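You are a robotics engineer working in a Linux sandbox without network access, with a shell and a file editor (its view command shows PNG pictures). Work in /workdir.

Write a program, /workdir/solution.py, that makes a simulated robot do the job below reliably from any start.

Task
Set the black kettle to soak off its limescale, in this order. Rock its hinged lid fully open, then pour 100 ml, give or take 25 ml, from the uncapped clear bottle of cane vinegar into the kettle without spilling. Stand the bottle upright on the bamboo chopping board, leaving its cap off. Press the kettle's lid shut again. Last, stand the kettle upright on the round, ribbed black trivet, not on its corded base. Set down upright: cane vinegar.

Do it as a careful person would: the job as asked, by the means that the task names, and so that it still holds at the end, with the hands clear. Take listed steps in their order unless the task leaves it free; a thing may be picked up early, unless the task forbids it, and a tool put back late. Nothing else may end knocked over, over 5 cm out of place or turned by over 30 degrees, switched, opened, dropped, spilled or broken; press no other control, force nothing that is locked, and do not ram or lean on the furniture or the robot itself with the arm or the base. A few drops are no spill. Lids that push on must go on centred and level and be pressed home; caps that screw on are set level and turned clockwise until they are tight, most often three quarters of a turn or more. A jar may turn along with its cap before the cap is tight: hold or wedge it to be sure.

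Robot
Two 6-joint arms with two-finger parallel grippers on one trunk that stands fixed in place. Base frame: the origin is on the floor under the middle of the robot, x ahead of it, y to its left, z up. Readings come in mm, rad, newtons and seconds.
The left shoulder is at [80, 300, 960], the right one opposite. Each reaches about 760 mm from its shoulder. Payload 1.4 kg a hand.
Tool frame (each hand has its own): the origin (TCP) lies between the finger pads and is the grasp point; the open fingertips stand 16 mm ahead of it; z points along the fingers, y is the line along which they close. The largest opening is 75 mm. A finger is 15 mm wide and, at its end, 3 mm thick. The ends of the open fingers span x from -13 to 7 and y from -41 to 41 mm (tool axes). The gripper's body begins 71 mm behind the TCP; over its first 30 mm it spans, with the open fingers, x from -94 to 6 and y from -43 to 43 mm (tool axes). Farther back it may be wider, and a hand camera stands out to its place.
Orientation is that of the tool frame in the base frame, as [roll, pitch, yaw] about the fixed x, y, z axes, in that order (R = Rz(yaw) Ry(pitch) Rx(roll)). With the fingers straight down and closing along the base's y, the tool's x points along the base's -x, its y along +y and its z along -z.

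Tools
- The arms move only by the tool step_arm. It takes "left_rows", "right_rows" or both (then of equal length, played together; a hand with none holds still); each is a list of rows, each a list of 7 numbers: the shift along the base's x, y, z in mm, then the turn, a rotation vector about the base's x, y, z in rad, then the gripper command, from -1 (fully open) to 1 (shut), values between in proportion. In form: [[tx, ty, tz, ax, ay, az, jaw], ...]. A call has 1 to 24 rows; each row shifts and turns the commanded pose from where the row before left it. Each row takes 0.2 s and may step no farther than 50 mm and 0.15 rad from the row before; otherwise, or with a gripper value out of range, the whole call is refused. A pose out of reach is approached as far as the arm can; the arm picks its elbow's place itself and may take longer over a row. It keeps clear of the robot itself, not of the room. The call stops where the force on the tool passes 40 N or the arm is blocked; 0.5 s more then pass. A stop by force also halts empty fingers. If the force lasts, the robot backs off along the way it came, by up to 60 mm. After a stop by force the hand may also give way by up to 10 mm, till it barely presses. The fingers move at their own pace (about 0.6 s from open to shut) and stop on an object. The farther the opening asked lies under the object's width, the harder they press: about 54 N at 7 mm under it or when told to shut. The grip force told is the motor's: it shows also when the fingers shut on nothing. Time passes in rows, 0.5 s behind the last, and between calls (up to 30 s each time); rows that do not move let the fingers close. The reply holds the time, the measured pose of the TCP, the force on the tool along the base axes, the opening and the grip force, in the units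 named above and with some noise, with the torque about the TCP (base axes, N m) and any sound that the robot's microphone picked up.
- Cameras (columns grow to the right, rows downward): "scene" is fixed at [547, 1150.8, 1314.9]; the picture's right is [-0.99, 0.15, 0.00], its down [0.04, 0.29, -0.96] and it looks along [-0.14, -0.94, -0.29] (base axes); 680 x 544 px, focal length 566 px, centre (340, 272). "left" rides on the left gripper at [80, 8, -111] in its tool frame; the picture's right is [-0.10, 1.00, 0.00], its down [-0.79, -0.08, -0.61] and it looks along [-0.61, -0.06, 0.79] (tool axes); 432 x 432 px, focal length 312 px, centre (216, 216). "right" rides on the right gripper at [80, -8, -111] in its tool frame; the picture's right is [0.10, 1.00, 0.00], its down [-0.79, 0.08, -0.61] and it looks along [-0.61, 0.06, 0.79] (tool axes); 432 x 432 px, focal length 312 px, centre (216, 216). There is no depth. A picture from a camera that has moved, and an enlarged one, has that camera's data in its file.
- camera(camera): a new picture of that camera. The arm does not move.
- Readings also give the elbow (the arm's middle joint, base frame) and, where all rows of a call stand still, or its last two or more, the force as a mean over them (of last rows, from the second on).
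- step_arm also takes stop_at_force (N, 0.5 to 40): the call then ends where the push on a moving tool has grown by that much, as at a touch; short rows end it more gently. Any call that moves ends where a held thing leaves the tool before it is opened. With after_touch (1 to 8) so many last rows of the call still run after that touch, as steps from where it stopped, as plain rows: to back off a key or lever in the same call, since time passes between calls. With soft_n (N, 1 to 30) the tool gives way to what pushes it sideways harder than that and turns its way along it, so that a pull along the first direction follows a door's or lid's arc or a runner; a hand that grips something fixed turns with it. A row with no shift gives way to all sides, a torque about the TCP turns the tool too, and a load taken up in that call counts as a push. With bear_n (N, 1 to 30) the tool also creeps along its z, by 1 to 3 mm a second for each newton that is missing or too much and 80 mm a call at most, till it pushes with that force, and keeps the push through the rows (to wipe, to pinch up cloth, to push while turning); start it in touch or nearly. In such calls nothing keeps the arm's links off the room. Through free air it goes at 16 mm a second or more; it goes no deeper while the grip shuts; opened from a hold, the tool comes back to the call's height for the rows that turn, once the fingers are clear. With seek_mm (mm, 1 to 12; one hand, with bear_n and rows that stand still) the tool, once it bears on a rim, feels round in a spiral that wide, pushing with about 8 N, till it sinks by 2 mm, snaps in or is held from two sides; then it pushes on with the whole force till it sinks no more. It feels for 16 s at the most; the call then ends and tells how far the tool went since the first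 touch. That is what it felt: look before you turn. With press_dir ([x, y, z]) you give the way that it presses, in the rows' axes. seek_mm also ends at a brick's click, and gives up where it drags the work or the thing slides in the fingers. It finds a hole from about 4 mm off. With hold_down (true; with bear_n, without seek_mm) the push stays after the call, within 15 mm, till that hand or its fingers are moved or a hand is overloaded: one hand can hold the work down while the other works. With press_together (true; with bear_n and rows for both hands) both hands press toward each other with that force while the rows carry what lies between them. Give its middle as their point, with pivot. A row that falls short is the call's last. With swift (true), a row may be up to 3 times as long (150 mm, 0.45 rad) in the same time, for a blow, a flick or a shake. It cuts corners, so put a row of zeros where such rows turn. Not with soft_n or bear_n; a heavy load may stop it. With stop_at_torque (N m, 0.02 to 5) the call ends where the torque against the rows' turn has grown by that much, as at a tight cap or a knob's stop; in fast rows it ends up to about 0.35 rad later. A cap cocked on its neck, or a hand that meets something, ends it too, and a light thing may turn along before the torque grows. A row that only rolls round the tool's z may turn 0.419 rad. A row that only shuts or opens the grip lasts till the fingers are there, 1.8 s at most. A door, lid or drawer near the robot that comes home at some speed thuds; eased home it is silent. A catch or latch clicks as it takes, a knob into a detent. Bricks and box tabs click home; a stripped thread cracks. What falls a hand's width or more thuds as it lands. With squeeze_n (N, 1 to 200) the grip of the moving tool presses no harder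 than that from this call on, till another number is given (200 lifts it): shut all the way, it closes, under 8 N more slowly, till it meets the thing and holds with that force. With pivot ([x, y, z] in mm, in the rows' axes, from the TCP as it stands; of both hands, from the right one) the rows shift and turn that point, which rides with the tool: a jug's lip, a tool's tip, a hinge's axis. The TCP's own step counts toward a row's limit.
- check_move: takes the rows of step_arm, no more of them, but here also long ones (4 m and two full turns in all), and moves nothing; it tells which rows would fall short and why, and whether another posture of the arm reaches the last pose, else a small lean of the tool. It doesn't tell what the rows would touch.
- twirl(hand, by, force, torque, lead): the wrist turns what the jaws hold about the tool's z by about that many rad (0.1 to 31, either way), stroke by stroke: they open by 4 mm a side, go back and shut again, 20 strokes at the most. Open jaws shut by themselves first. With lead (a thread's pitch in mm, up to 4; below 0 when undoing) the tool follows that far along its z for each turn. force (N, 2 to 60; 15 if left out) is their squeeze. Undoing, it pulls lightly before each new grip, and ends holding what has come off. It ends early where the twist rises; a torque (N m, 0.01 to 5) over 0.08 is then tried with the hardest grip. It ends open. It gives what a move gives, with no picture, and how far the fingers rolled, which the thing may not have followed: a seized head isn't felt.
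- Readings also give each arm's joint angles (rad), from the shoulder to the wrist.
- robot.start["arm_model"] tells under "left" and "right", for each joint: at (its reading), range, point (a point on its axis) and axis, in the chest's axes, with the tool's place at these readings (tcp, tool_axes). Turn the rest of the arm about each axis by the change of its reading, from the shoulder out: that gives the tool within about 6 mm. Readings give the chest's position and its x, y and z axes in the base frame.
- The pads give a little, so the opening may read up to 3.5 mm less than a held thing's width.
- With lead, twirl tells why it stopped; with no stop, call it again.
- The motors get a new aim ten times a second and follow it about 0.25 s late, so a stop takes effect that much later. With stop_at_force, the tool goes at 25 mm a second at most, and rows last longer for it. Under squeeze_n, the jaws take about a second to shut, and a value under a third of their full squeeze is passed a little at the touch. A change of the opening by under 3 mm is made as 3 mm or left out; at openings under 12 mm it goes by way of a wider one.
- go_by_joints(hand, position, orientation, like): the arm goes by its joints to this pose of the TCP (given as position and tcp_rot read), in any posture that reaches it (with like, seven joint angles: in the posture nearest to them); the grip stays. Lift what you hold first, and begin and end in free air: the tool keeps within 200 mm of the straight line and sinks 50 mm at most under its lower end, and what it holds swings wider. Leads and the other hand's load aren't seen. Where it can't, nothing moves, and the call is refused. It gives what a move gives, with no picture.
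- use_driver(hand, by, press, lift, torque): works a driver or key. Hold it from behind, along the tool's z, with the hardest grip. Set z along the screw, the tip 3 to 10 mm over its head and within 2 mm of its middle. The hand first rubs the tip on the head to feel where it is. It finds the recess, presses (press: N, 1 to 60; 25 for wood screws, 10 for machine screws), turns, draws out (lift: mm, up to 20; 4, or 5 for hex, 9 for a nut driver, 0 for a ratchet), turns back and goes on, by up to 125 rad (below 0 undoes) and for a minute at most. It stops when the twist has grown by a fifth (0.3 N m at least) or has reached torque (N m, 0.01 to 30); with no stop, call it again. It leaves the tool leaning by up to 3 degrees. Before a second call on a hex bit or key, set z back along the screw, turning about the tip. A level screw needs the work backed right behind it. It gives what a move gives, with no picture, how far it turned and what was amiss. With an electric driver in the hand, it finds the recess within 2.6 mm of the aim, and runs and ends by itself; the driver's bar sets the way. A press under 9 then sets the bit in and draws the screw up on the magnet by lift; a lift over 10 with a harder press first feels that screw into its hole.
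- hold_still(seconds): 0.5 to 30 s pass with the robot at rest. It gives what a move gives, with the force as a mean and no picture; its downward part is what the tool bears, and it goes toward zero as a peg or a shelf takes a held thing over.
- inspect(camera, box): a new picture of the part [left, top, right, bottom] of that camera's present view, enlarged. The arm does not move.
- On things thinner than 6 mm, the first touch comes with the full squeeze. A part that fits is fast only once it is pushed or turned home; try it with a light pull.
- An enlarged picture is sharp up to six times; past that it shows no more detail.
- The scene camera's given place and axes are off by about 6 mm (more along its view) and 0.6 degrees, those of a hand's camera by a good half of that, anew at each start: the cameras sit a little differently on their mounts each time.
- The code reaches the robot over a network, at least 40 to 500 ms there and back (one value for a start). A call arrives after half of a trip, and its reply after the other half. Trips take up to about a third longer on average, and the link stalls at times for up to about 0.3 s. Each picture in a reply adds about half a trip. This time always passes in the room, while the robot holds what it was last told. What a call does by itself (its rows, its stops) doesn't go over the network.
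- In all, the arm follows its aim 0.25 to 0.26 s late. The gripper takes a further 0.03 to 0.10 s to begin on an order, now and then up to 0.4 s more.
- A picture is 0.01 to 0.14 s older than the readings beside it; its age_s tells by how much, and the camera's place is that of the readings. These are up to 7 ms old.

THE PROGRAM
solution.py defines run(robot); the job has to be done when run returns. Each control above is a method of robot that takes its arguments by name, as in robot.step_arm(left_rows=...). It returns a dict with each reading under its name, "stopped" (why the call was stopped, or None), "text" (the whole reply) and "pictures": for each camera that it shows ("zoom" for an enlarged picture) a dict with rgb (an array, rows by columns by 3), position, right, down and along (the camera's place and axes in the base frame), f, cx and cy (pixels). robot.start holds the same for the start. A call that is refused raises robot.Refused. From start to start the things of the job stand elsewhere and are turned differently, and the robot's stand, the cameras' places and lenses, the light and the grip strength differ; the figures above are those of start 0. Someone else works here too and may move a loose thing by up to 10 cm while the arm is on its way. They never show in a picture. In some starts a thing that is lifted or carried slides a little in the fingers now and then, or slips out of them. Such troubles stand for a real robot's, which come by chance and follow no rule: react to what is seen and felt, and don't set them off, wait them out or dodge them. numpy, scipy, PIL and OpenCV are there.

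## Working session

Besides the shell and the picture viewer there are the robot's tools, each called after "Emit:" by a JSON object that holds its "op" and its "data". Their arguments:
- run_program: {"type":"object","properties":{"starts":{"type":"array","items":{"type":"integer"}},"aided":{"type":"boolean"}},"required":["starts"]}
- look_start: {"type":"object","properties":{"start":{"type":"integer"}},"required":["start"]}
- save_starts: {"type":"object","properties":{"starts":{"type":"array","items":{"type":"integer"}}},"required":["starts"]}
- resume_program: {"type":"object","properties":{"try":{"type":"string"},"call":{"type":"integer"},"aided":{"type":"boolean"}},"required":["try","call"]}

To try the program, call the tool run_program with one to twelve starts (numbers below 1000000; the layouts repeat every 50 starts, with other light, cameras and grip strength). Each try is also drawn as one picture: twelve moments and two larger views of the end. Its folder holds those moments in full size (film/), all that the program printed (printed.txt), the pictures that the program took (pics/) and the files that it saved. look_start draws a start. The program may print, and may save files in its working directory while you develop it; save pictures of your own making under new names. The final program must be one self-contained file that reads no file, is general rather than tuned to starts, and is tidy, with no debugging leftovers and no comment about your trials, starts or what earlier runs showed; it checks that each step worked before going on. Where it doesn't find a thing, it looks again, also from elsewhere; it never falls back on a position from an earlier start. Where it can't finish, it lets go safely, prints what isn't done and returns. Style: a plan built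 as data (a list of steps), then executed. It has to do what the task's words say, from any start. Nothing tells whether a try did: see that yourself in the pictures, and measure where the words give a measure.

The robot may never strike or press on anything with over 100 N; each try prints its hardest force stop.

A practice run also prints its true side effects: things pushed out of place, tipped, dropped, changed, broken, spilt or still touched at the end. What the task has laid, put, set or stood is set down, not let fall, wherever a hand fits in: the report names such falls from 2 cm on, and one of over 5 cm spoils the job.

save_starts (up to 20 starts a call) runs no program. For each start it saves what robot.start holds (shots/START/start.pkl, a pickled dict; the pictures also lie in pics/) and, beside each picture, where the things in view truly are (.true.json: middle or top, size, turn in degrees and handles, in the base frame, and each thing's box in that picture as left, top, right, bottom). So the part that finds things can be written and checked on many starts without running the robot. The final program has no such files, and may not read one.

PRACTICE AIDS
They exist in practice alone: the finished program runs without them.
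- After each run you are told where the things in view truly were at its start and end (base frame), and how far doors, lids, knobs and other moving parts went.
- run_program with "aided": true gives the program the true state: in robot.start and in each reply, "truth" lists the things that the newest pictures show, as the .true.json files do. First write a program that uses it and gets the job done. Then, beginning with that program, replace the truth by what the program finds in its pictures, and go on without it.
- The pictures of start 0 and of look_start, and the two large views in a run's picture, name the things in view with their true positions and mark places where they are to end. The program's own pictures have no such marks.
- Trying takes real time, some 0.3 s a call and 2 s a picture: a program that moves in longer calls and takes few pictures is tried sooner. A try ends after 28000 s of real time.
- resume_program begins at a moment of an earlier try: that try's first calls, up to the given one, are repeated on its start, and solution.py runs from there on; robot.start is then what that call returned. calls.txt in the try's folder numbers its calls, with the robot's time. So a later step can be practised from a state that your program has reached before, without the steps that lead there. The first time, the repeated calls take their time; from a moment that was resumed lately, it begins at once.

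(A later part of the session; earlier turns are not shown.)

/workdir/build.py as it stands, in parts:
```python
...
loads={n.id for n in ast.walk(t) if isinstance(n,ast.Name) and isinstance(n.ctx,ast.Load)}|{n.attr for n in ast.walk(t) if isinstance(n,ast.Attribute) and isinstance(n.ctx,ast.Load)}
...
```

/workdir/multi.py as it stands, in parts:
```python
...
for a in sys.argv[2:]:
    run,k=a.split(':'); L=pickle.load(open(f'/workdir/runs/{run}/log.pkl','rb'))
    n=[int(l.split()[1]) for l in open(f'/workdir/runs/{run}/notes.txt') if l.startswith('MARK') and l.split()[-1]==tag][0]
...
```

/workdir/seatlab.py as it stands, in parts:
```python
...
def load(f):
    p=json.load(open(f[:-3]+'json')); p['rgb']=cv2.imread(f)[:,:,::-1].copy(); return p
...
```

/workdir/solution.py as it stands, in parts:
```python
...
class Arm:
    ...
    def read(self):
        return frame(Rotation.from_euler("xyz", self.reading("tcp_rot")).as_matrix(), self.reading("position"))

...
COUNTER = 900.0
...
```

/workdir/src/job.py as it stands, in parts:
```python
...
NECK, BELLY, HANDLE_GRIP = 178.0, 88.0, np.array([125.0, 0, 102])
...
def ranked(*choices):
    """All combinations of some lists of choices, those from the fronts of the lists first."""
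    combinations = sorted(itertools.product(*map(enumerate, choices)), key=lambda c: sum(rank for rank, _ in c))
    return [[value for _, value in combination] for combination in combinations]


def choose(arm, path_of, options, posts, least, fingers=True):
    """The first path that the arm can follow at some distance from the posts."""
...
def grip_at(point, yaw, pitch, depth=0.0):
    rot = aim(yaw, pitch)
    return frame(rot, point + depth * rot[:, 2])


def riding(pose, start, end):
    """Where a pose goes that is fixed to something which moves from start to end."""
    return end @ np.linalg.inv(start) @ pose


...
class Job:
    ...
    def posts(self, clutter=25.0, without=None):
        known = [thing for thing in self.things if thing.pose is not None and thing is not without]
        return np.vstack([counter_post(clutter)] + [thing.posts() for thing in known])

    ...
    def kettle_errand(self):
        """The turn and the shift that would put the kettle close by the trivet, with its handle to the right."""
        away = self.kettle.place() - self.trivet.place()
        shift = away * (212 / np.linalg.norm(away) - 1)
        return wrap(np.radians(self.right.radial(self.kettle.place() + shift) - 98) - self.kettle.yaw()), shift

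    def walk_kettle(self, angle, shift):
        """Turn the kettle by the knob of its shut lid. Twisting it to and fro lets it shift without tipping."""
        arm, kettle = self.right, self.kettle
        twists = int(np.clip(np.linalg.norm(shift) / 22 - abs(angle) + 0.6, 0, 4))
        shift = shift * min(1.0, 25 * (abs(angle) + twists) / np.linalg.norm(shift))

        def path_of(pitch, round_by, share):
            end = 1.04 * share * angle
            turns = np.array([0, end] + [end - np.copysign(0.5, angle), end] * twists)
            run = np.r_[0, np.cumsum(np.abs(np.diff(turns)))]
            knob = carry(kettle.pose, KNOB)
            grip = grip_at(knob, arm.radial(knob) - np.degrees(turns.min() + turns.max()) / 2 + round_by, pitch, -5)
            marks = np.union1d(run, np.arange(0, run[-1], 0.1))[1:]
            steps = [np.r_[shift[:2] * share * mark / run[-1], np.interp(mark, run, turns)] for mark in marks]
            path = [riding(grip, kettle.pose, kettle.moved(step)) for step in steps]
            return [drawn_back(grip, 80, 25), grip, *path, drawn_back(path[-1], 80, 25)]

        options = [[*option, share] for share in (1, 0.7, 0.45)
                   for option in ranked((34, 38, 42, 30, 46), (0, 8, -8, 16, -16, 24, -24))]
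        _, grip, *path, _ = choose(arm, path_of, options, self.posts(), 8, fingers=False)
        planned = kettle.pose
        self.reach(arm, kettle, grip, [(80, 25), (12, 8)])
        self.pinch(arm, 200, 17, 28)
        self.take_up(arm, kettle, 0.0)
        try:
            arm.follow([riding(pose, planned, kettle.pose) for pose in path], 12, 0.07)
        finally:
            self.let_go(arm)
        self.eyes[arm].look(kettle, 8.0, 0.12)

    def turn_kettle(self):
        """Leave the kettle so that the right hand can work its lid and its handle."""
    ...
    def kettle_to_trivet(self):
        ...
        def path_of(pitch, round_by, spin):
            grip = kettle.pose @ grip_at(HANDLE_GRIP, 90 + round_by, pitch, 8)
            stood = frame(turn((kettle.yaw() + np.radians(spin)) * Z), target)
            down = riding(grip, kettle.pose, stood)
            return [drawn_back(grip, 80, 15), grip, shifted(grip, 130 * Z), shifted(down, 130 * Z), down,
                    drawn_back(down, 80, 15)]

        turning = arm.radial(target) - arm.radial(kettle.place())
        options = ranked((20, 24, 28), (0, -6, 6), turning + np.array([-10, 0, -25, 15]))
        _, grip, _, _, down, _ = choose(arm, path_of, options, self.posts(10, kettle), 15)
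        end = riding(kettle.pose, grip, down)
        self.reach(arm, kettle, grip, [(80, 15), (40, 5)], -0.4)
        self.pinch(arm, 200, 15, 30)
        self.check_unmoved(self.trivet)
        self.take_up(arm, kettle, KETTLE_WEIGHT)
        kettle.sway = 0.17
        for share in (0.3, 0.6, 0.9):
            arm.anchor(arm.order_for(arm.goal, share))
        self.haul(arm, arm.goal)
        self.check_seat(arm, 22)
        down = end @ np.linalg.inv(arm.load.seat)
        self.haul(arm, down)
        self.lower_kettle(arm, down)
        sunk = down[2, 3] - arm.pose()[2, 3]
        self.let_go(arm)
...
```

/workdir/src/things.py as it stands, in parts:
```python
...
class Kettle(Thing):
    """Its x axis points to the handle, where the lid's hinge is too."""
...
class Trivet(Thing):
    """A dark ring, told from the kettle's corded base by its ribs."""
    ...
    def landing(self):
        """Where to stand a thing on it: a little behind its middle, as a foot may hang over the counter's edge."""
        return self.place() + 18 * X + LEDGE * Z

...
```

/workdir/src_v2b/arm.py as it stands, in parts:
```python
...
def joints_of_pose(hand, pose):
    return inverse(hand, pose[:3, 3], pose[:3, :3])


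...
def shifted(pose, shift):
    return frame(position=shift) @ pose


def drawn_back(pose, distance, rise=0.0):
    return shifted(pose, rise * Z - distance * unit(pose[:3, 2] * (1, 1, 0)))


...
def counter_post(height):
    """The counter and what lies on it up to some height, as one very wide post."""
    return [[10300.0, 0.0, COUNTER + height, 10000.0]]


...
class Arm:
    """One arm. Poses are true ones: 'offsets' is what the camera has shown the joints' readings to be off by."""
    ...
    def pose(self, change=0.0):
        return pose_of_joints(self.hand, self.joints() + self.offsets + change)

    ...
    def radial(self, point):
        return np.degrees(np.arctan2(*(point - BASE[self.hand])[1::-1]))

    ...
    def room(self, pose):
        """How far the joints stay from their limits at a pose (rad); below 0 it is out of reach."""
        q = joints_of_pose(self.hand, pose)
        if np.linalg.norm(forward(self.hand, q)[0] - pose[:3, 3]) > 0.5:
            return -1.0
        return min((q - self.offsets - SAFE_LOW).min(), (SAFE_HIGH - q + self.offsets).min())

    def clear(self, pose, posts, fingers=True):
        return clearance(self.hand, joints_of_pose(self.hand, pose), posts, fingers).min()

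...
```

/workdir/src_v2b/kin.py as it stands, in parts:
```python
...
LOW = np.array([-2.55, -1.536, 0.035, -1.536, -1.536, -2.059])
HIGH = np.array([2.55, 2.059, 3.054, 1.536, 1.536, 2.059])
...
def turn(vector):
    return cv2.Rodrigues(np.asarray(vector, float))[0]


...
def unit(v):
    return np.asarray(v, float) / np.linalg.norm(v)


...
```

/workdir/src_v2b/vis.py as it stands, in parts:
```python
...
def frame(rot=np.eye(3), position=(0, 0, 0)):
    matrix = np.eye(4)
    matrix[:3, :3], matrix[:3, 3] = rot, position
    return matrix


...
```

Emit:
{"op": "resume_program", "data": {"try": "043_start21", "call": 248, "aided": true}}

```text
start 21: the program ran to its end; ended at 609 s after 80 calls; force stops 0; side effects: none; picture: runs/053_start21/film.png
truly, at the start (base frame, mm): kettle lid middle [553.0, -359.0, 1099.0], turned to -0.0 degrees (shut 0.0, open 82.0); cane vinegar bottle middle [654.0, 59.0, 1001.0], turned -168.0 degrees; kettle middle [525.0, -362.0, 998.0], turned -172.0 degrees; chopping board top [560.0, 370.0, 918.0], turned -90.0 degrees; trivet top [463.0, -89.0, 918.0], turned -106.0 degrees; kettle switch middle [488.0, -270.0, 922.0], turned to -0.0 degrees (shut 0.0, open 14.0); bottle cap middle [500.0, 90.0, 909.0], turned -90.0 degrees; spotted baking dish middle [500.0, 400.0, 939.0], turned -105.0 degrees; trivet middle [463.0, -89.0, 909.0], turned -106.0 degrees; browned chicken thigh middle [484.0, 440.0, 946.0], turned -90.0 degrees; browned chicken drumstick middle [530.0, 364.0, 947.0], turned -90.0 degrees; bamboo chopping board middle [565.0, 369.0, 914.0], turned -92.0 degrees; mug middle [480.0, -560.0, 947.0], turned -150.0 degrees; crockery cupboard door middle [405.0, 187.0, 510.0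], turned to 0.0 degrees (shut 0.0, open 94.0)
truly, at the end (base frame, mm): kettle lid middle [466.0, -108.0, 1117.0], turned to -0.0 degrees (shut 0.0, open 82.0); cane vinegar bottle middle [644.0, 227.0, 1019.0], turned -159.0 degrees; kettle middle [479.0, -133.0, 1016.0], turned -62.0 degrees; chopping board top [560.0, 370.0, 918.0], turned -90.0 degrees; kettle switch middle [406.0, -200.0, 940.0], turned to 0.0 degrees (shut 0.0, open 14.0); trivet middle [463.0, -89.0, 909.0], turned -106.0 degrees; mug middle [480.0, -560.0, 947.0], turned -150.0 degrees
truly, parts that move: kettle lid turns from 0 (shut) to 82 (open) degrees: -0 at the start, -0 to 82 on the way, -0 at the end; kettle switch turns from 0 (shut) to 14 (open) degrees: -0 at the start, -0 to -0 on the way, 0 at the end; crockery cupboard door turns from 0 (shut) to 94 (open) degrees: 0 at the start, 0 to 0 on the way, 0 at the end; kitchen scale tare button slides from 0 (shut) to 2 (open) mm: -0 at the start, -0 to -0 on the way, -0 at the end
Trouble with 'stand the kettle on the trivet': the kettle has slipped from its grip
```

Emit:
{"op": "resume_program", "data": {"try": "043_start25", "call": 277, "aided": true}}

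```text
start 25: the program ran to its end; ended at 554 s after 75 calls; force stops 0; side effects: none; picture: runs/054_start25/film.png
truly, at the start (base frame, mm): kettle lid middle [540.0, -315.0, 1099.0], turned to -0.0 degrees (shut 0.0, open 82.0); cane vinegar bottle middle [731.0, 60.0, 1001.0], turned -40.0 degrees; kettle middle [545.0, -343.0, 998.0], turned -79.0 degrees; chopping board top [660.0, 370.0, 918.0], turned -90.0 degrees; trivet top [566.0, -48.0, 918.0], turned 168.0 degrees; kettle switch middle [455.0, -385.0, 922.0], turned to -0.0 degrees (shut 0.0, open 14.0); spotted baking dish middle [600.0, 400.0, 939.0], turned -105.0 degrees; browned chicken thigh middle [584.0, 440.0, 946.0], turned -90.0 degrees; browned chicken drumstick middle [630.0, 364.0, 947.0], turned -90.0 degrees; bamboo chopping board middle [665.0, 369.0, 914.0], turned -92.0 degrees; bottle cap middle [600.0, 90.0, 909.0], turned -90.0 degrees; trivet middle [566.0, -48.0, 909.0], turned 168.0 degrees; mug middle [580.0, -560.0, 947.0], turned -150.0 degrees; crockery cupboard door middle [505.0, 187.0, 510.0], turned to 0.0 degrees (shut 0.0, open 94.0)
truly, at the end (base frame, mm): kettle lid middle [577.0, -55.0, 1117.0], turned to -0.0 degrees (shut 0.0, open 82.0); cane vinegar bottle middle [775.0, 228.0, 1019.0], turned -21.0 degrees; kettle middle [596.0, -76.0, 1016.0], turned -46.0 degrees; chopping board top [660.0, 370.0, 918.0], turned -90.0 degrees; kettle switch middle [543.0, -160.0, 940.0], turned to 0.0 degrees (shut 0.0, open 14.0)
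truly, parts that move: kettle lid turns from 0 (shut) to 82 (open) degrees: -0 at the start, -0 to 82 on the way, -0 at the end; kettle switch turns from 0 (shut) to 14 (open) degrees: -0 at the start, -0 to -0 on the way, 0 at the end; crockery cupboard door turns from 0 (shut) to 94 (open) degrees: 0 at the start, 0 to 0 on the way, 0 at the end
Trouble with 'stand the kettle on the trivet': the kettle has slipped from its grip
```

Emit:
{"op": "resume_program", "data": {"try": "043_start27", "call": 242, "aided": true}}

```text
start 27: the program ran to its end; ended at 515 s after 86 calls; force stops 0; side effects: none; picture: runs/055_start27/film.png
truly, at the start (base frame, mm): kettle lid middle [542.0, -230.0, 1099.0], turned to -0.0 degrees (shut 0.0, open 82.0); cane vinegar bottle middle [700.0, 111.0, 1001.0], turned -93.0 degrees; kettle middle [569.0, -238.0, 998.0], turned -15.0 degrees; chopping board top [610.0, 420.0, 918.0], turned -90.0 degrees; trivet top [538.0, -4.0, 918.0], turned -164.0 degrees; spotted baking dish middle [550.0, 450.0, 939.0], turned -105.0 degrees; bottle cap middle [550.0, 140.0, 909.0], turned -90.0 degrees; browned chicken thigh middle [534.0, 490.0, 946.0], turned -90.0 degrees; browned chicken drumstick middle [580.0, 414.0, 947.0], turned -90.0 degrees; bamboo chopping board middle [615.0, 419.0, 914.0], turned -92.0 degrees; trivet middle [538.0, -4.0, 909.0], turned -164.0 degrees; crockery cupboard door middle [455.0, 237.0, 510.0], turned to 0.0 degrees (shut 0.0, open 94.0)
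truly, at the end (base frame, mm): kettle lid middle [561.0, -3.0, 1117.0], turned to -0.0 degrees (shut 0.0, open 82.0); cane vinegar bottle middle [719.0, 279.0, 1019.0], turned -78.0 degrees; kettle middle [576.0, -27.0, 1016.0], turned -56.0 degrees; chopping board top [610.0, 420.0, 918.0], turned -90.0 degrees; kettle switch middle [509.0, -100.0, 940.0], turned to 0.0 degrees (shut 0.0, open 14.0); mug middle [530.0, -510.0, 947.0], turned -150.0 degrees
truly, parts that move: kettle lid turns from 0 (shut) to 82 (open) degrees: -0 at the start, -0 to 82 on the way, -0 at the end; crockery cupboard door turns from 0 (shut) to 94 (open) degrees: 0 at the start, 0 to 0 on the way, 0 at the end; kettle switch turns from 0 (shut) to 14 (open) degrees: 0 at the start, 0 to 0 on the way, 0 at the end; kitchen scale tare button slides from 0 (shut) to 2 (open) mm: -0 at the start, -0 to -0 on the way, -0 at the end
Trouble with 'stand the kettle on the trivet': the kettle has slipped from its grip
```

Emit:
{"op": "resume_program", "data": {"try": "049_start24", "call": 780, "aided": true}}

```text
start 24: the program ran to its end; ended at 998 s after 121 calls; force stops 0; side effects: none; picture: runs/056_start24/film.png
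truly, at the start (base frame, mm): kettle lid middle [608.0, -273.0, 1099.0], turned to -0.0 degrees (shut 0.0, open 82.0); cane vinegar bottle middle [748.0, 56.0, 1001.0], turned 19.0 degrees; kettle middle [580.0, -272.0, 998.0], turned 177.0 degrees; chopping board top [660.0, 370.0, 918.0], turned -90.0 degrees; trivet top [572.0, -57.0, 918.0], turned -76.0 degrees; kettle switch middle [560.0, -174.0, 922.0], turned to -0.0 degrees (shut 0.0, open 14.0); spotted baking dish middle [600.0, 400.0, 939.0], turned -105.0 degrees; browned chicken thigh middle [584.0, 440.0, 946.0], turned -90.0 degrees; browned chicken drumstick middle [630.0, 364.0, 947.0], turned -90.0 degrees; trivet middle [572.0, -57.0, 909.0], turned -76.0 degrees; bottle cap middle [600.0, 90.0, 909.0], turned -90.0 degrees; bamboo chopping board middle [665.0, 369.0, 914.0], turned -92.0 degrees; mug middle [580.0, -560.0, 947.0], turned -150.0 degrees; crockery cupboard door middle [505.0, 187.0, 510.0], turned to 0.0 degrees (shut 0.0, open 94.0)
truly, at the end (base frame, mm): kettle lid middle [617.0, -266.0, 1099.0], turned to -0.0 degrees (shut 0.0, open 82.0); cane vinegar bottle middle [743.0, 224.0, 1019.0], turned 36.0 degrees; kettle middle [631.0, -290.0, 998.0], turned -59.0 degrees; chopping board top [660.0, 370.0, 918.0], turned -90.0 degrees; trivet top [572.0, -57.0, 918.0], turned -76.0 degrees; kettle switch middle [561.0, -361.0, 922.0], turned to 0.0 degrees (shut 0.0, open 14.0)
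truly, parts that move: kettle lid turns from 0 (shut) to 82 (open) degrees: -0 at the start, -0 to 82 on the way, -0 at the end; kettle switch turns from 0 (shut) to 14 (open) degrees: -0 at the start, -0 to -0 on the way, 0 at the end; crockery cupboard door turns from 0 (shut) to 94 (open) degrees: 0 at the start, 0 to 0 on the way, 0 at the end
Trouble with 'stand the kettle on the trivet': the kettle has slipped from its grip
Trouble with 'stand the kettle on the trivet': the right arm has no clear way
Trouble with 'stand the kettle on the trivet': the right arm has no clear way
Trouble with 'stand the kettle on the trivet': the right arm has no clear way
Trouble with 'stand the kettle on the trivet': the right arm has no clear way
Trouble with 'stand the kettle on the trivet': the right arm has no clear way
Trouble with 'stand the kettle on the trivet': the right arm has no clear way
Trouble with 'stand the kettle on the trivet': the right arm has no clear way
Trouble with 'stand the kettle on the trivet': the right arm has no clear way
Trouble with 'stand the kettle on the trivet': the right arm has no clear way
NOT DONE stand the kettle on the trivet
```

Emit:
{"op": "resume_program", "data": {"try": "049_start33", "call": 680, "aided": true}}

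```text
start 33: the program ran to its end; ended at 906 s after 79 calls; force stops 0; side effects: none; picture: runs/057_start33/film.png
truly, at the start (base frame, mm): kettle lid middle [468.0, -218.0, 1099.0], turned to -0.0 degrees (shut 0.0, open 82.0); cane vinegar bottle middle [632.0, 135.0, 1001.0], turned 78.0 degrees; kettle middle [490.0, -235.0, 998.0], turned -37.0 degrees; chopping board top [560.0, 470.0, 918.0], turned -90.0 degrees; trivet top [480.0, 40.0, 918.0], turned -90.0 degrees; mug middle [480.0, -460.0, 947.0], turned -150.0 degrees; bottle cap middle [500.0, 190.0, 909.0], turned -90.0 degrees; spotted baking dish middle [500.0, 500.0, 939.0], turned -105.0 degrees; browned chicken drumstick middle [530.0, 464.0, 947.0], turned -90.0 degrees; trivet middle [480.0, 40.0, 909.0], turned -90.0 degrees; browned chicken thigh middle [484.0, 540.0, 946.0], turned -90.0 degrees; bamboo chopping board middle [565.0, 469.0, 914.0], turned -92.0 degrees; crockery cupboard door middle [405.0, 287.0, 510.0], turned to 0.0 degrees (shut 0.0, open 94.0)
truly, at the end (base frame, mm): kettle lid middle [499.0, 31.0, 1117.0], turned to -0.0 degrees (shut 0.0, open 82.0); cane vinegar bottle middle [683.0, 329.0, 1019.0], turned 99.0 degrees; kettle middle [522.0, 15.0, 1016.0], turned -32.0 degrees; chopping board top [560.0, 470.0, 918.0], turned -90.0 degrees; mug middle [480.0, -460.0, 947.0], turned -150.0 degrees; kettle switch middle [491.0, -79.0, 940.0], turned to 0.0 degrees (shut 0.0, open 14.0); browned chicken thigh middle [484.0, 540.0, 946.0], turned -90.0 degrees
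truly, parts that move: kettle lid turns from 0 (shut) to 82 (open) degrees: -0 at the start, -0 to 82 on the way, -0 at the end; crockery cupboard door turns from 0 (shut) to 94 (open) degrees: 0 at the start, 0 to 0 on the way, 0 at the end; kettle switch turns from 0 (shut) to 14 (open) degrees: 0 at the start, 0 to 0 on the way, 0 at the end; kitchen scale tare button slides from 0 (shut) to 2 (open) mm: -0 at the start, -0 to -0 on the way, -0 at the end
Trouble with 'stand the kettle on the trivet': the kettle has slipped from its grip
```

Emit:
{"op": "resume_program", "data": {"try": "049_start22", "call": 701, "aided": true}}

```text
start 22: the program ran to its end; ended at 963 s after 145 calls; force stops 0; side effects: none; picture: runs/058_start22/film.png
truly, at the start (base frame, mm): kettle lid middle [519.0, -233.0, 1099.0], turned to -0.0 degrees (shut 0.0, open 82.0); cane vinegar bottle middle [680.0, 141.0, 1001.0], turned 59.0 degrees; kettle middle [520.0, -205.0, 998.0], turned 88.0 degrees; chopping board top [610.0, 470.0, 918.0], turned -90.0 degrees; trivet top [513.0, 46.0, 918.0], turned -169.0 degrees; bottle cap middle [550.0, 190.0, 909.0], turned -90.0 degrees; mug middle [530.0, -460.0, 947.0], turned -150.0 degrees; spotted baking dish middle [550.0, 500.0, 939.0], turned -105.0 degrees; trivet middle [513.0, 46.0, 909.0], turned -169.0 degrees; kettle switch middle [617.0, -183.0, 922.0], turned to -0.0 degrees (shut 0.0, open 14.0); browned chicken drumstick middle [580.0, 464.0, 947.0], turned -90.0 degrees; browned chicken thigh middle [534.0, 540.0, 946.0], turned -90.0 degrees; bamboo chopping board middle [615.0, 469.0, 914.0], turned -92.0 degrees; crockery cupboard door middle [455.0, 287.0, 510.0], turned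 to 0.0 degrees (shut 0.0, open 94.0)
truly, at the end (base frame, mm): kettle lid middle [578.0, -83.0, 1110.0], turned to -0.0 degrees (shut 0.0, open 82.0); cane vinegar bottle middle [713.0, 320.0, 1019.0], turned 75.0 degrees; kettle middle [584.0, -81.0, 1005.0], turned -39.0 degrees; chopping board top [610.0, 470.0, 918.0], turned -90.0 degrees; trivet top [513.0, 46.0, 918.0], turned -169.0 degrees; mug middle [530.0, -460.0, 947.0], turned -150.0 degrees; kettle switch middle [530.0, -155.0, 921.0], turned to -0.0 degrees (shut 0.0, open 14.0)
truly, parts that move: kettle lid turns from 0 (shut) to 82 (open) degrees: -0 at the start, -0 to 82 on the way, -0 at the end; kettle switch turns from 0 (shut) to 14 (open) degrees: -0 at the start, -0 to -0 on the way, -0 at the end; crockery cupboard door turns from 0 (shut) to 94 (open) degrees: 0 at the start, 0 to 0 on the way, 0 at the end
Trouble with 'stand the kettle on the trivet': the kettle has slipped from its grip
Trouble with 'stand the kettle on the trivet': the right arm has no clear way
Trouble with 'stand the kettle on the trivet': the right arm has no clear way
Trouble with 'stand the kettle on the trivet': the right arm has no clear way
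Trouble with 'stand the kettle on the trivet': the right arm has no clear way
Trouble with 'stand the kettle on the trivet': the right arm has no clear way
Trouble with 'stand the kettle on the trivet': the right arm has no clear way
Trouble with 'stand the kettle on the trivet': the right arm has no clear way
Trouble with 'stand the kettle on the trivet': the right arm has no clear way
Trouble with 'stand the kettle on the trivet': the right arm has no clear way
NOT DONE stand the kettle on the trivet
```

```bash
cd /workdir; uptime; nproc; ls -ld --time-style=full-iso runs/05[1-8]* | cut -c30-; ls -l --time-style=full-iso runs/057_start33 | cut -c25- | sed -n '2,6p;$p'; ls -l --time-style=full-iso runs/057_start33/pics | sed -n '2p;$p' | cut -c25-; ps aux --sort=-%cpu | head -4 | cut -c1-160; for r in 056_start24 058_start22; do echo == $r; grep -A16 EMULATED runs/$r/notes.txt | grep -v slow | cut -c1-170; done
```

```text
 06:42:12 up 19:50,  0 users,  load average: 0.05, 0.16, 0.09
2
 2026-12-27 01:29:17.824209957 +0000 runs/051_start344
 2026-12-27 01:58:13.068283147 +0000 runs/052_start344
 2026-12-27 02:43:57.416398899 +0000 runs/053_start21
 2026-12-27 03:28:40.720512076 +0000 runs/054_start25
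 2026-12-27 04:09:47.592616124 +0000 runs/055_start27
 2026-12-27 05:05:13.248756395 +0000 runs/056_start24
 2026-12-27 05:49:24.352868214 +0000 runs/057_start33
 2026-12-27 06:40:12.144996765 +0000 runs/058_start22
   17910 1970-01-01 00:00:00.000000000 +0000 calls.txt
    4096 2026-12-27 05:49:24.340868214 +0000 film
 1220299 1970-01-01 00:00:00.000000000 +0000 film.png
 7673049 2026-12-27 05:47:53.373980551 +0000 log.pkl
    4584 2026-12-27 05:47:53.379951035 +0000 notes.txt
  165088 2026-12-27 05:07:20.128855469 +0000 solution.py
    196 1970-01-01 00:00:00.000000000 +0000 735_right.json
 239886 1970-01-01 00:00:00.000000000 +0000 814_right.png
USER       PID %CPU %MEM    VSZ   RSS TTY      STAT START   TIME COMMAND
root         1  0.3  0.3  67372 14272 ?        S<Ll Dec26   4:27 /process_api --firecracker-init --addr 0.0.0.0:2024 --max-ws-buffer-size 32768 --block-local-co
root     11593  0.1  0.0      0     0 ?        I    06:31   0:01 [kdamond.0]
== 056_start24
EMULATED SLIP
   hauled 24 [ 613. -359. 1154.] [ 12.   7. 109.] 38.9 ([631.0, -290.0, 998.0], 0)
TROUBLE 24 ['kettle_to_trivet', 'haul', 'check_held'] the kettle has slipped from its grip
   down 26 t 800.4 p [ 600. -365.  987.] off [ -0.5   1.2 -12.4] [ 0.1 -0.9  0.1] lag 8 gap 0.0 ofs [ 0.4 -1.3  0.7 -0.4  0.2 -0.9]
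      err [-15.  27.] tilt 0 yaw -35 lid 0/-0.0 foot 890
   survey 34 kettle 0.92 [ 603. -276.  900.] err [-14. -10.] tilt 0 yaw 0 lid 1/-0.0
   survey 34 bottle 0.72 [734. 212. 918.] err [ -9. -12.] tilt 0
   survey 34 trivet 0.91 [562. -68. 900.] err [-10. -11.] tilt 0
   look 36 trivet share 0.95 x [ 0.2 -0.3  0.8 -0.3 -0.9 -0.2  0.7  0.9  0.   0. ] err [-2.  1.] tilt 0
   front 38 [ 1.65 -0.18  0.8   1.49 -0.11]
   look 39 kettle share 0.75 x [-0.  -0.6  0.6 -0.6 -0.5  0.   1.5  0.9  0.   0.1] err [1. 1.] tilt 0 yaw 2 lid 0/-0.0
TROUBLE 39 ['kettle_to_trivet', 'choose'] the right arm has no clear way
== 058_start22
EMULATED SLIP
   hauled 29 [ 576. -151. 1150.] [ 18.  11. 103.] 39.0 ([573.0, -85.0, 1006.0], 13)
TROUBLE 29 ['kettle_to_trivet', 'haul', 'check_held'] the kettle has slipped from its grip
   down 31 t 766.2 p [ 561. -160.  988.] off [  2.4   1.7 -11.7] [ 0.3 -0.8  0.1] lag 9 gap 0.0 ofs [-0.7  0.4 -0.7  0.6  0.9  0.9]
      err [-22.  30.] tilt 13 yaw -46 lid 0/-0.0 foot 889
   survey 46 kettle 0.64 [ 538. -115.  916.] err [-25. -52.] tilt 14 yaw 2 lid 2/-0.0
   survey 46 bottle 0.84 [713. 307. 918.] err [  0. -13.] tilt 0
   survey 46 trivet 0.60 [509.  20. 900.] err [ -4. -26.] tilt 0
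   look 48 trivet share 0.70 x [-0.2 -0.2  0.4  0.2 -0.4  0.2  0.7  2.2  0.   0. ] err [ 5. -0.] tilt 0
   front 50 None
   look 51 kettle share 0.46 x [-0.1 -0.5  0.1  0.2 -2.4 -0.1  1.5  4.5 -0.2 -0.1] err [-6.  2.] tilt 14 yaw -0 lid 2/-0.0
TROUBLE 51 ['kettle_to_trivet', 'choose'] the right arm has no clear way
   survey 58 kettle 0.73 [557. -61. 916.] err [-5.  2.] tilt 14 yaw 1 lid -0/-0.0
   survey 58 bottle 0.84 [723. 316. 918.] err [10. -4.] tilt 0
   survey 58 trivet 0.64 [526.  38. 900.] err [13. -8.] tilt 0
   look 60 trivet share 0.85 x [-0.7  0.2 -0.1  0.3  1.3  0.8 -0.4  0.1  0.   0. ] err [ 8. -7.] tilt 0
```

```bash
cd /workdir; ls -l --time-style=full-iso runs/050_start30[0-3]/solution.py runs/050_start344/solution.py | cut -c30-; ls -ld --time-style=full-iso runs/050_start30[0-3] runs/050_start310 runs/050_start344 | cut -c30-
cat src/kin.py src/vis.py src/arm.py src/things.py src/eyes.py src/job.py > /tmp/lib.py
cat > /tmp/nw.py <<'EOF'
import sys,pickle; sys.path.insert(0,'/tmp')
from lib import *
np.set_printoptions(precision=2,suppress=True,linewidth=200)
for run,n,place,yaw,lean,triv in (('049_start24',781,(617,-266,900),-59,0,(572,-57)),('049_start22',702,(563,-63,916),-39,14,(513,46))):
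    L=pickle.load(open(f'/workdir/runs/{run}/log.pkl','rb')); st=pickle.loads(L[n][3]['state'])
    arm=Arm.__new__(Arm); arm.__dict__.update(st['right'])
    k=Kettle(); t=Trivet(); t.pose=frame(position=(*triv,900))
    away=unit(np.r_[np.subtract(place[:2],triv),0])
    k.pose=frame(turn(np.radians(lean)*np.cross(Z,away))@turn(Z*np.radians(yaw)),place)
    target=t.landing(); posts=np.vstack([counter_post(10),t.posts()])
    turning=arm.radial(target)-arm.radial(k.place())
    print(run,'radial',arm.radial(k.place()),'turning',turning)
    for pitch,rb,spin in ((20,0,-10),(20,-6,-25),(28,-6,-25),(20,-12,-25),(20,-18,-25),(28,-18,-40),(34,-18,-40),(20,-24,-40)):
        grip=k.pose@grip_at(HANDLE_GRIP,90+rb,pitch,8); stood=frame(turn((k.yaw()+np.radians(spin+turning))*Z),target); down=riding(grip,k.pose,stood)
        path=[drawn_back(grip,80,15),grip,shifted(grip,130*Z),shifted(down,130*Z),down,drawn_back(down,80,15)]
        print(pitch,rb,spin,np.array([arm.room(p) for p in path]),np.array([arm.clear(p,posts) for p in path]).round(),joints_of_pose('right',grip))
print(LOW,HIGH)
EOF
timeout 100 python3 /tmp/nw.py
```

```text
1 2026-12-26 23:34:02.015428554 +0000 runs/050_start300/solution.py
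1 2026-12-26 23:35:00.224150858 +0000 runs/050_start301/solution.py
1 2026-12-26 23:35:00.690084072 +0000 runs/050_start302/solution.py
1 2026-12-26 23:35:00.863623516 +0000 runs/050_start303/solution.py
1 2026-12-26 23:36:00.130152306 +0000 runs/050_start344/solution.py
 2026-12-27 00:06:25.636000238 +0000 runs/050_start300
 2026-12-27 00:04:40.171995790 +0000 runs/050_start301
 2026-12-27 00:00:04.255984152 +0000 runs/050_start302
 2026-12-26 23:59:59.323983944 +0000 runs/050_start303
 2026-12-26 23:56:22.823974813 +0000 runs/050_start310
 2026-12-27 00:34:57.572072445 +0000 runs/050_start344
049_start24 radial 3.493074302408682 turning 21.13793487785493
20 0 -10 [ 0.66  0.63 -1.   -1.    0.67  0.85] [ 41.  26. 145. 163.  44.  59.] [-0.27  0.8   1.06  0.2   0.75 -0.35]
20 -6 -25 [ 0.78  0.73 -1.    0.43  1.04  1.22] [ 41.  26. 152. 174.  44.  59.] [-0.25  0.74  1.17  0.1   0.64 -0.28]
28 -6 -25 [ 0.85  0.47 -1.   -1.    0.83  1.23] [ 59.  44. 152. 180.  62.  77.] [-0.24  0.83  0.9   0.43  0.58 -0.36]
20 -12 -25 [ 0.9   0.81 -0.04  0.45  1.05  1.2 ] [ 41.  26. 156. 174.  44.  59.] [-0.23  0.7   1.25  0.03  0.53 -0.21]
20 -18 -25 [1.04 0.87 0.17 0.45 1.05 1.21] [ 41.  26. 156. 173.  44.  59.] [-0.21  0.67  1.3  -0.02  0.41 -0.16]
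28 -18 -40 [ 1.07  0.64 -1.    0.22  0.99  1.12] [ 59.  44. 161. 190.  62.  77.] [-0.2   0.74  1.07  0.28  0.37 -0.21]
34 -18 -40 [ 0.92  0.39 -1.   -1.    0.82  1.15] [ 73.  58. 160. 190.  76.  91.] [-0.19  0.84  0.83  0.53  0.34 -0.24]
20 -24 -40 [1.18 0.91 0.27 0.56 1.03 0.93] [ 41.  26. 156. 169.  44.  59.] [-0.18  0.65  1.35 -0.06  0.28 -0.11]
049_start22 radial 25.228545764331336 turning 11.072726606339998
20 0 -10 [ 0.53  0.65 -1.   -1.    0.71  0.9 ] [ 14.  -1. 128. 164.  44.  59.] [ 0.03  0.84  1.14 -0.03  0.89 -0.07]
20 -6 -25 [0.65 0.77 0.15 0.46 1.07 1.19] [ 17.   2. 132. 174.  44.  59.] [ 0.05  0.79  1.22 -0.08  0.78 -0.02]
28 -6 -25 [ 0.69  0.55 -1.   -1.    0.86  1.26] [ 34.  19. 135. 182.  62.  77.] [ 0.06  0.87  0.96  0.29  0.75 -0.15]
20 -12 -25 [0.78 0.87 0.27 0.48 1.08 1.18] [ 20.   5. 135. 174.  44.  59.] [ 0.07  0.75  1.28 -0.1   0.66  0.02]
20 -18 -25 [0.91 0.91 0.34 0.48 1.08 1.18] [ 23.   8. 138. 173.  44.  59.] [ 0.09  0.72  1.32 -0.11  0.54  0.07]
28 -18 -40 [ 0.92  0.68 -1.    0.24  1.01  1.07] [ 41.  26. 147. 190.  62.  77.] [ 0.1   0.79  1.09  0.21  0.54 -0.02]
34 -18 -40 [ 0.89  0.43 -1.   -1.    0.84  1.11] [ 54.  39. 147. 193.  76.  91.] [ 0.1   0.88  0.84  0.48  0.53 -0.07]
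20 -24 -40 [1.05 0.94 0.38 0.58 0.98 0.88] [ 26.  11. 141. 170.  44.  59.] [ 0.11  0.69  1.35 -0.11  0.42  0.11]
[-2.55 -1.54  0.04 -1.54 -1.54 -2.06] [2.55 2.06 3.05 1.54 1.54 2.06]
```

```bash
cd /workdir; python3 - <<'EOF'
def sub(f,a,b):
    s=open(f).read(); assert s.count(a)==1,(f,a,s.count(a)); open(f,'w').write(s.replace(a,b))
J='src/job.py'
sub(J,'''        """The turn and the shift that would put the kettle close by the trivet, with its handle to the right."""
        away = self.kettle.place() - self.trivet.place()
        shift = away * (212 / np.linalg.norm(away) - 1)
''','''        """The turn and the shift that would put the kettle close by the trivet, with its handle to the right.
        One that rests on the trivet, even by an edge, is only turned."""
        away = self.kettle.place() - self.trivet.place()
        shift = away * (212 / np.linalg.norm(away) - 1) * (away[2] < 1)
''')
sub(J,'''25 * (abs(angle) + twists) / np.linalg.norm(shift))''','''25 * (abs(angle) + twists) / max(np.linalg.norm(shift), 1.0))''')
sub(J,'''        options = ranked((20, 24, 28), (0, -6, 6), turning + np.array([-10, 0, -25, 15]))
        _, grip, _, _, down, _ = choose(arm, path_of, options, self.posts(10, kettle), 15)
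''','''        options = ranked((20, 24, 28), (0, -6, 6), turning + np.array([-10, 0, -25, 15]))
        if kettle.place()[2] > COUNTER:
            options += ranked((22, 24, 26, 28), (-6, 6, -12, 12, -16, 16), turning + np.array([-25, 15, -40, 30]))
        try:
            _, grip, _, _, down, _ = choose(arm, path_of, options, self.posts(10, kettle), 15)
        except Trouble:
            self.turn_kettle()
            raise
''')
EOF
python3 build.py && cp solution.py final_v3.py && diff final_v2.py final_v3.py
cat > /tmp/nw2.py <<'EOF'
import sys,pickle; sys.path.insert(0,'/workdir')
import final_v3 as S; from final_v3 import *
np.set_printoptions(precision=2,suppress=True,linewidth=200)
class Stop(Exception): pass
for run,n,place,yaw,lean,triv in (('049_start24',781,(617,-266,900),-59,0,(572,-57)),('049_start22',702,(563,-63,916),-39,14,(513,46)),('049_start22',702,(563,-63,916),-20,14,(513,46))):
    L=pickle.load(open(f'/workdir/runs/{run}/log.pkl','rb')); st=pickle.loads(L[n][3]['state'])
    j=Job.__new__(Job); j.right=Arm.__new__(Arm); j.right.__dict__.update(st['right'])
    k,t=j.kettle,j.trivet=Kettle(),Trivet(); j.things=[k,t]; t.pose=frame(position=(*triv,900))
    away=unit(np.r_[np.subtract(place[:2],triv),0])
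    k.pose=frame(turn(np.radians(lean)*np.cross(Z,away))@turn(Z*np.radians(yaw)),place); k.sway=.17
    def reach(arm,thing,grip,stops,jaw=-1): raise Stop(('handle' if jaw>-1 else 'knob',grip[:3,3],grip[:3,2]))
    j.reach=reach
    try: j.kettle_to_trivet()
    except (Stop,Trouble) as e: print(run,yaw,j.kettle_errand(),repr(e))
EOF
timeout 100 python3 /tmp/nw2.py
```

```text
unused local genuine picture
1640 lines
585c585,586
<     and the 'share' of its marks that were found. 'taper' (mm) is how far the fingers' gap may change in one grip."""
---
>     and the 'share' of its marks that were found. 'taper' (mm) is how far the fingers' gap may change in one grip,
>     and 'sway' (rad) how far it may lean after it has been let down on an edge."""
591c592
<         self.pose, self.lid, self.doubt = None, 0.0, 0.0
---
>         self.pose, self.lid, self.doubt, self.sway = None, 0.0, 0.0, 0.0
612c613,619
<         return nudged(self.pose, np.r_[x[0], x[1], 0, 0, 0, x[2]])
---
>         return shifted(self.pose @ frame(turn(x[2] * Z)), (x[0], x[1], 0))
> 
>     def stances(self):
>         """The thing as it is and, if it may lean, upright and leaning in several ways."""
>         upright = frame(turn(self.yaw() * Z), self.place())
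>         leans = [0 * Z, *ring(self.sway, 0, 6)] if self.sway else []
>         return [self] + [self.at(nudged(upright, np.r_[0, 0, 0, lean], self.middle * Z), self.lid) for lean in leans]
800c807,808
<     spread = np.r_[30, 30, 0.5 + 0.3 * depth, wobble, wobble, np.array([0.25, 0.02]) * thing.has_front + 1e-4]
---
>     lean = max(wobble, thing.sway / 2)
>     spread = np.r_[30, 30, 0.5 + 0.3 * depth, lean, lean, np.array([0.25, 0.02]) * thing.has_front + 1e-4]
812,813c820,822
<         guess = slid(picture, guess, guess.round_marks, 30.0, depth)
<         rivals = turnings(picture, guess) if guess.has_front else [guess]
---
>         rivals = [slid(picture, stance, stance.round_marks, 30.0, depth) for stance in guess.stances()]
>         if guess.has_front:
>             rivals = [turned for rival in rivals for turned in turnings(picture, rival)]
928,929c937,945
<         x, share = fit(pictures, lambda _: [marks], lambda x: [np.linalg.inv(nudged(self.mount, x))] * 2, np.zeros(6),
<                        [2.5, 2.5, 2.5, 0.004, 0.004, 0.004], (7, 5, 3, 2, 1.5, 1))
---
> 
>         def to_camera(x):
>             return [np.linalg.inv(nudged(self.mount, x))] * 2
> 
>         guesses = np.array([(*shift, 0, 0, 0) for shift in itertools.product(range(-16, 17, 2), repeat=3)], float)
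>         changes = np.array([to_camera(guess)[0] for guess in guesses]) @ self.mount
>         scores = sum(scan(picture, [marks], to_camera(np.zeros(6)), changes, 2.0) for picture in pictures)
>         x, share = fit(pictures, lambda _: [marks], to_camera, guesses[np.argmax(scores)],
>                        [2.5, 2.5, 2.5, 0.004, 0.004, 0.004], (5, 3, 2, 1.5, 1))
943c959
<         """Correct which way a thing and its lid are turned, however far off that is."""
---
>         """Correct how a thing and its lid are turned, however far off that is."""
946c962,964
<             thing.pose, thing.lid = frame(turn(found.yaw() * Z), thing.place()), found.lid
---
>             centre, rot = thing.centre(), found.pose[:3, :3]
>             foot = centre - thing.middle * rot[:, 2] if thing.sway else thing.place()
>             thing.pose, thing.lid = frame(rot, foot), found.lid
1083a1102,1108
>     def ground(self, thing):
>         """Put a sighted thing down on what is under it: upright or, if it leans, with its foot's rim on the counter."""
>         if thing.sway and tilt_of(thing.pose) > 4.5:
>             thing.pose = at_height(thing.pose, COUNTER + thing.radius * np.hypot(*thing.pose[:2, 2]))
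>         else:
>             thing.stand(COUNTER if isinstance(thing, Trivet) else self.level_at(thing.place()))
> 
1110c1135
<             if thing is self.trivet and self.kettle.place()[2] > COUNTER:
---
>             if thing is self.trivet and self.level_at(self.kettle.place()) > COUNTER:
1117c1142
<             found.stand(COUNTER if thing is self.trivet else self.level_at(found.place()))
---
>             self.ground(found)
1149a1175
>             self.ground(thing)
1234c1260,1261
<         """The turn and the shift that would put the kettle close by the trivet, with its handle to the right."""
---
>         """The turn and the shift that would put the kettle close by the trivet, with its handle to the right.
>         One that rests on the trivet, even by an edge, is only turned."""
1236c1263
<         shift = away * (212 / np.linalg.norm(away) - 1)
---
>         shift = away * (212 / np.linalg.norm(away) - 1) * (away[2] < 1)
1243c1270
<         shift = shift * min(1.0, 25 * (abs(angle) + twists) / np.linalg.norm(shift))
---
>         shift = shift * min(1.0, 25 * (abs(angle) + twists) / max(np.linalg.norm(shift), 1.0))
1344c1371
<             stood = nudged(kettle.pose, np.r_[target - kettle.place(), 0, 0, np.radians(spin)])
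---
>             stood = frame(turn((kettle.yaw() + np.radians(spin)) * Z), target)
1351c1378,1384
<         _, grip, _, _, down, _ = choose(arm, path_of, options, self.posts(10, kettle), 15)
---
>         if kettle.place()[2] > COUNTER:
>             options += ranked((22, 24, 26, 28), (-6, 6, -12, 12, -16, 16), turning + np.array([-25, 15, -40, 30]))
>         try:
>             _, grip, _, _, down, _ = choose(arm, path_of, options, self.posts(10, kettle), 15)
>         except Trouble:
>             self.turn_kettle()
>             raise
1356a1390
>         kettle.sway = 0.17
049_start24 -59 (np.float64(-0.6165407974854338), array([-0.38,  1.75, -0.  ])) Stop(('knob', array([ 604.95, -253.93, 1124.8 ]), array([ 0.76,  0.33, -0.56])))
049_start22 -39 (np.float64(-0.6015282888252784), array([ 0., -0.,  0.])) Stop(('knob', array([ 569.53, -104.53, 1137.37]), array([ 0.72,  0.48, -0.5 ])))
049_start22 -20 (np.float64(-0.936106513212343), array([ 0., -0.,  0.])) Stop(('knob', array([ 566.88, -109.02, 1136.63]), array([ 0.72,  0.48, -0.5 ])))
```

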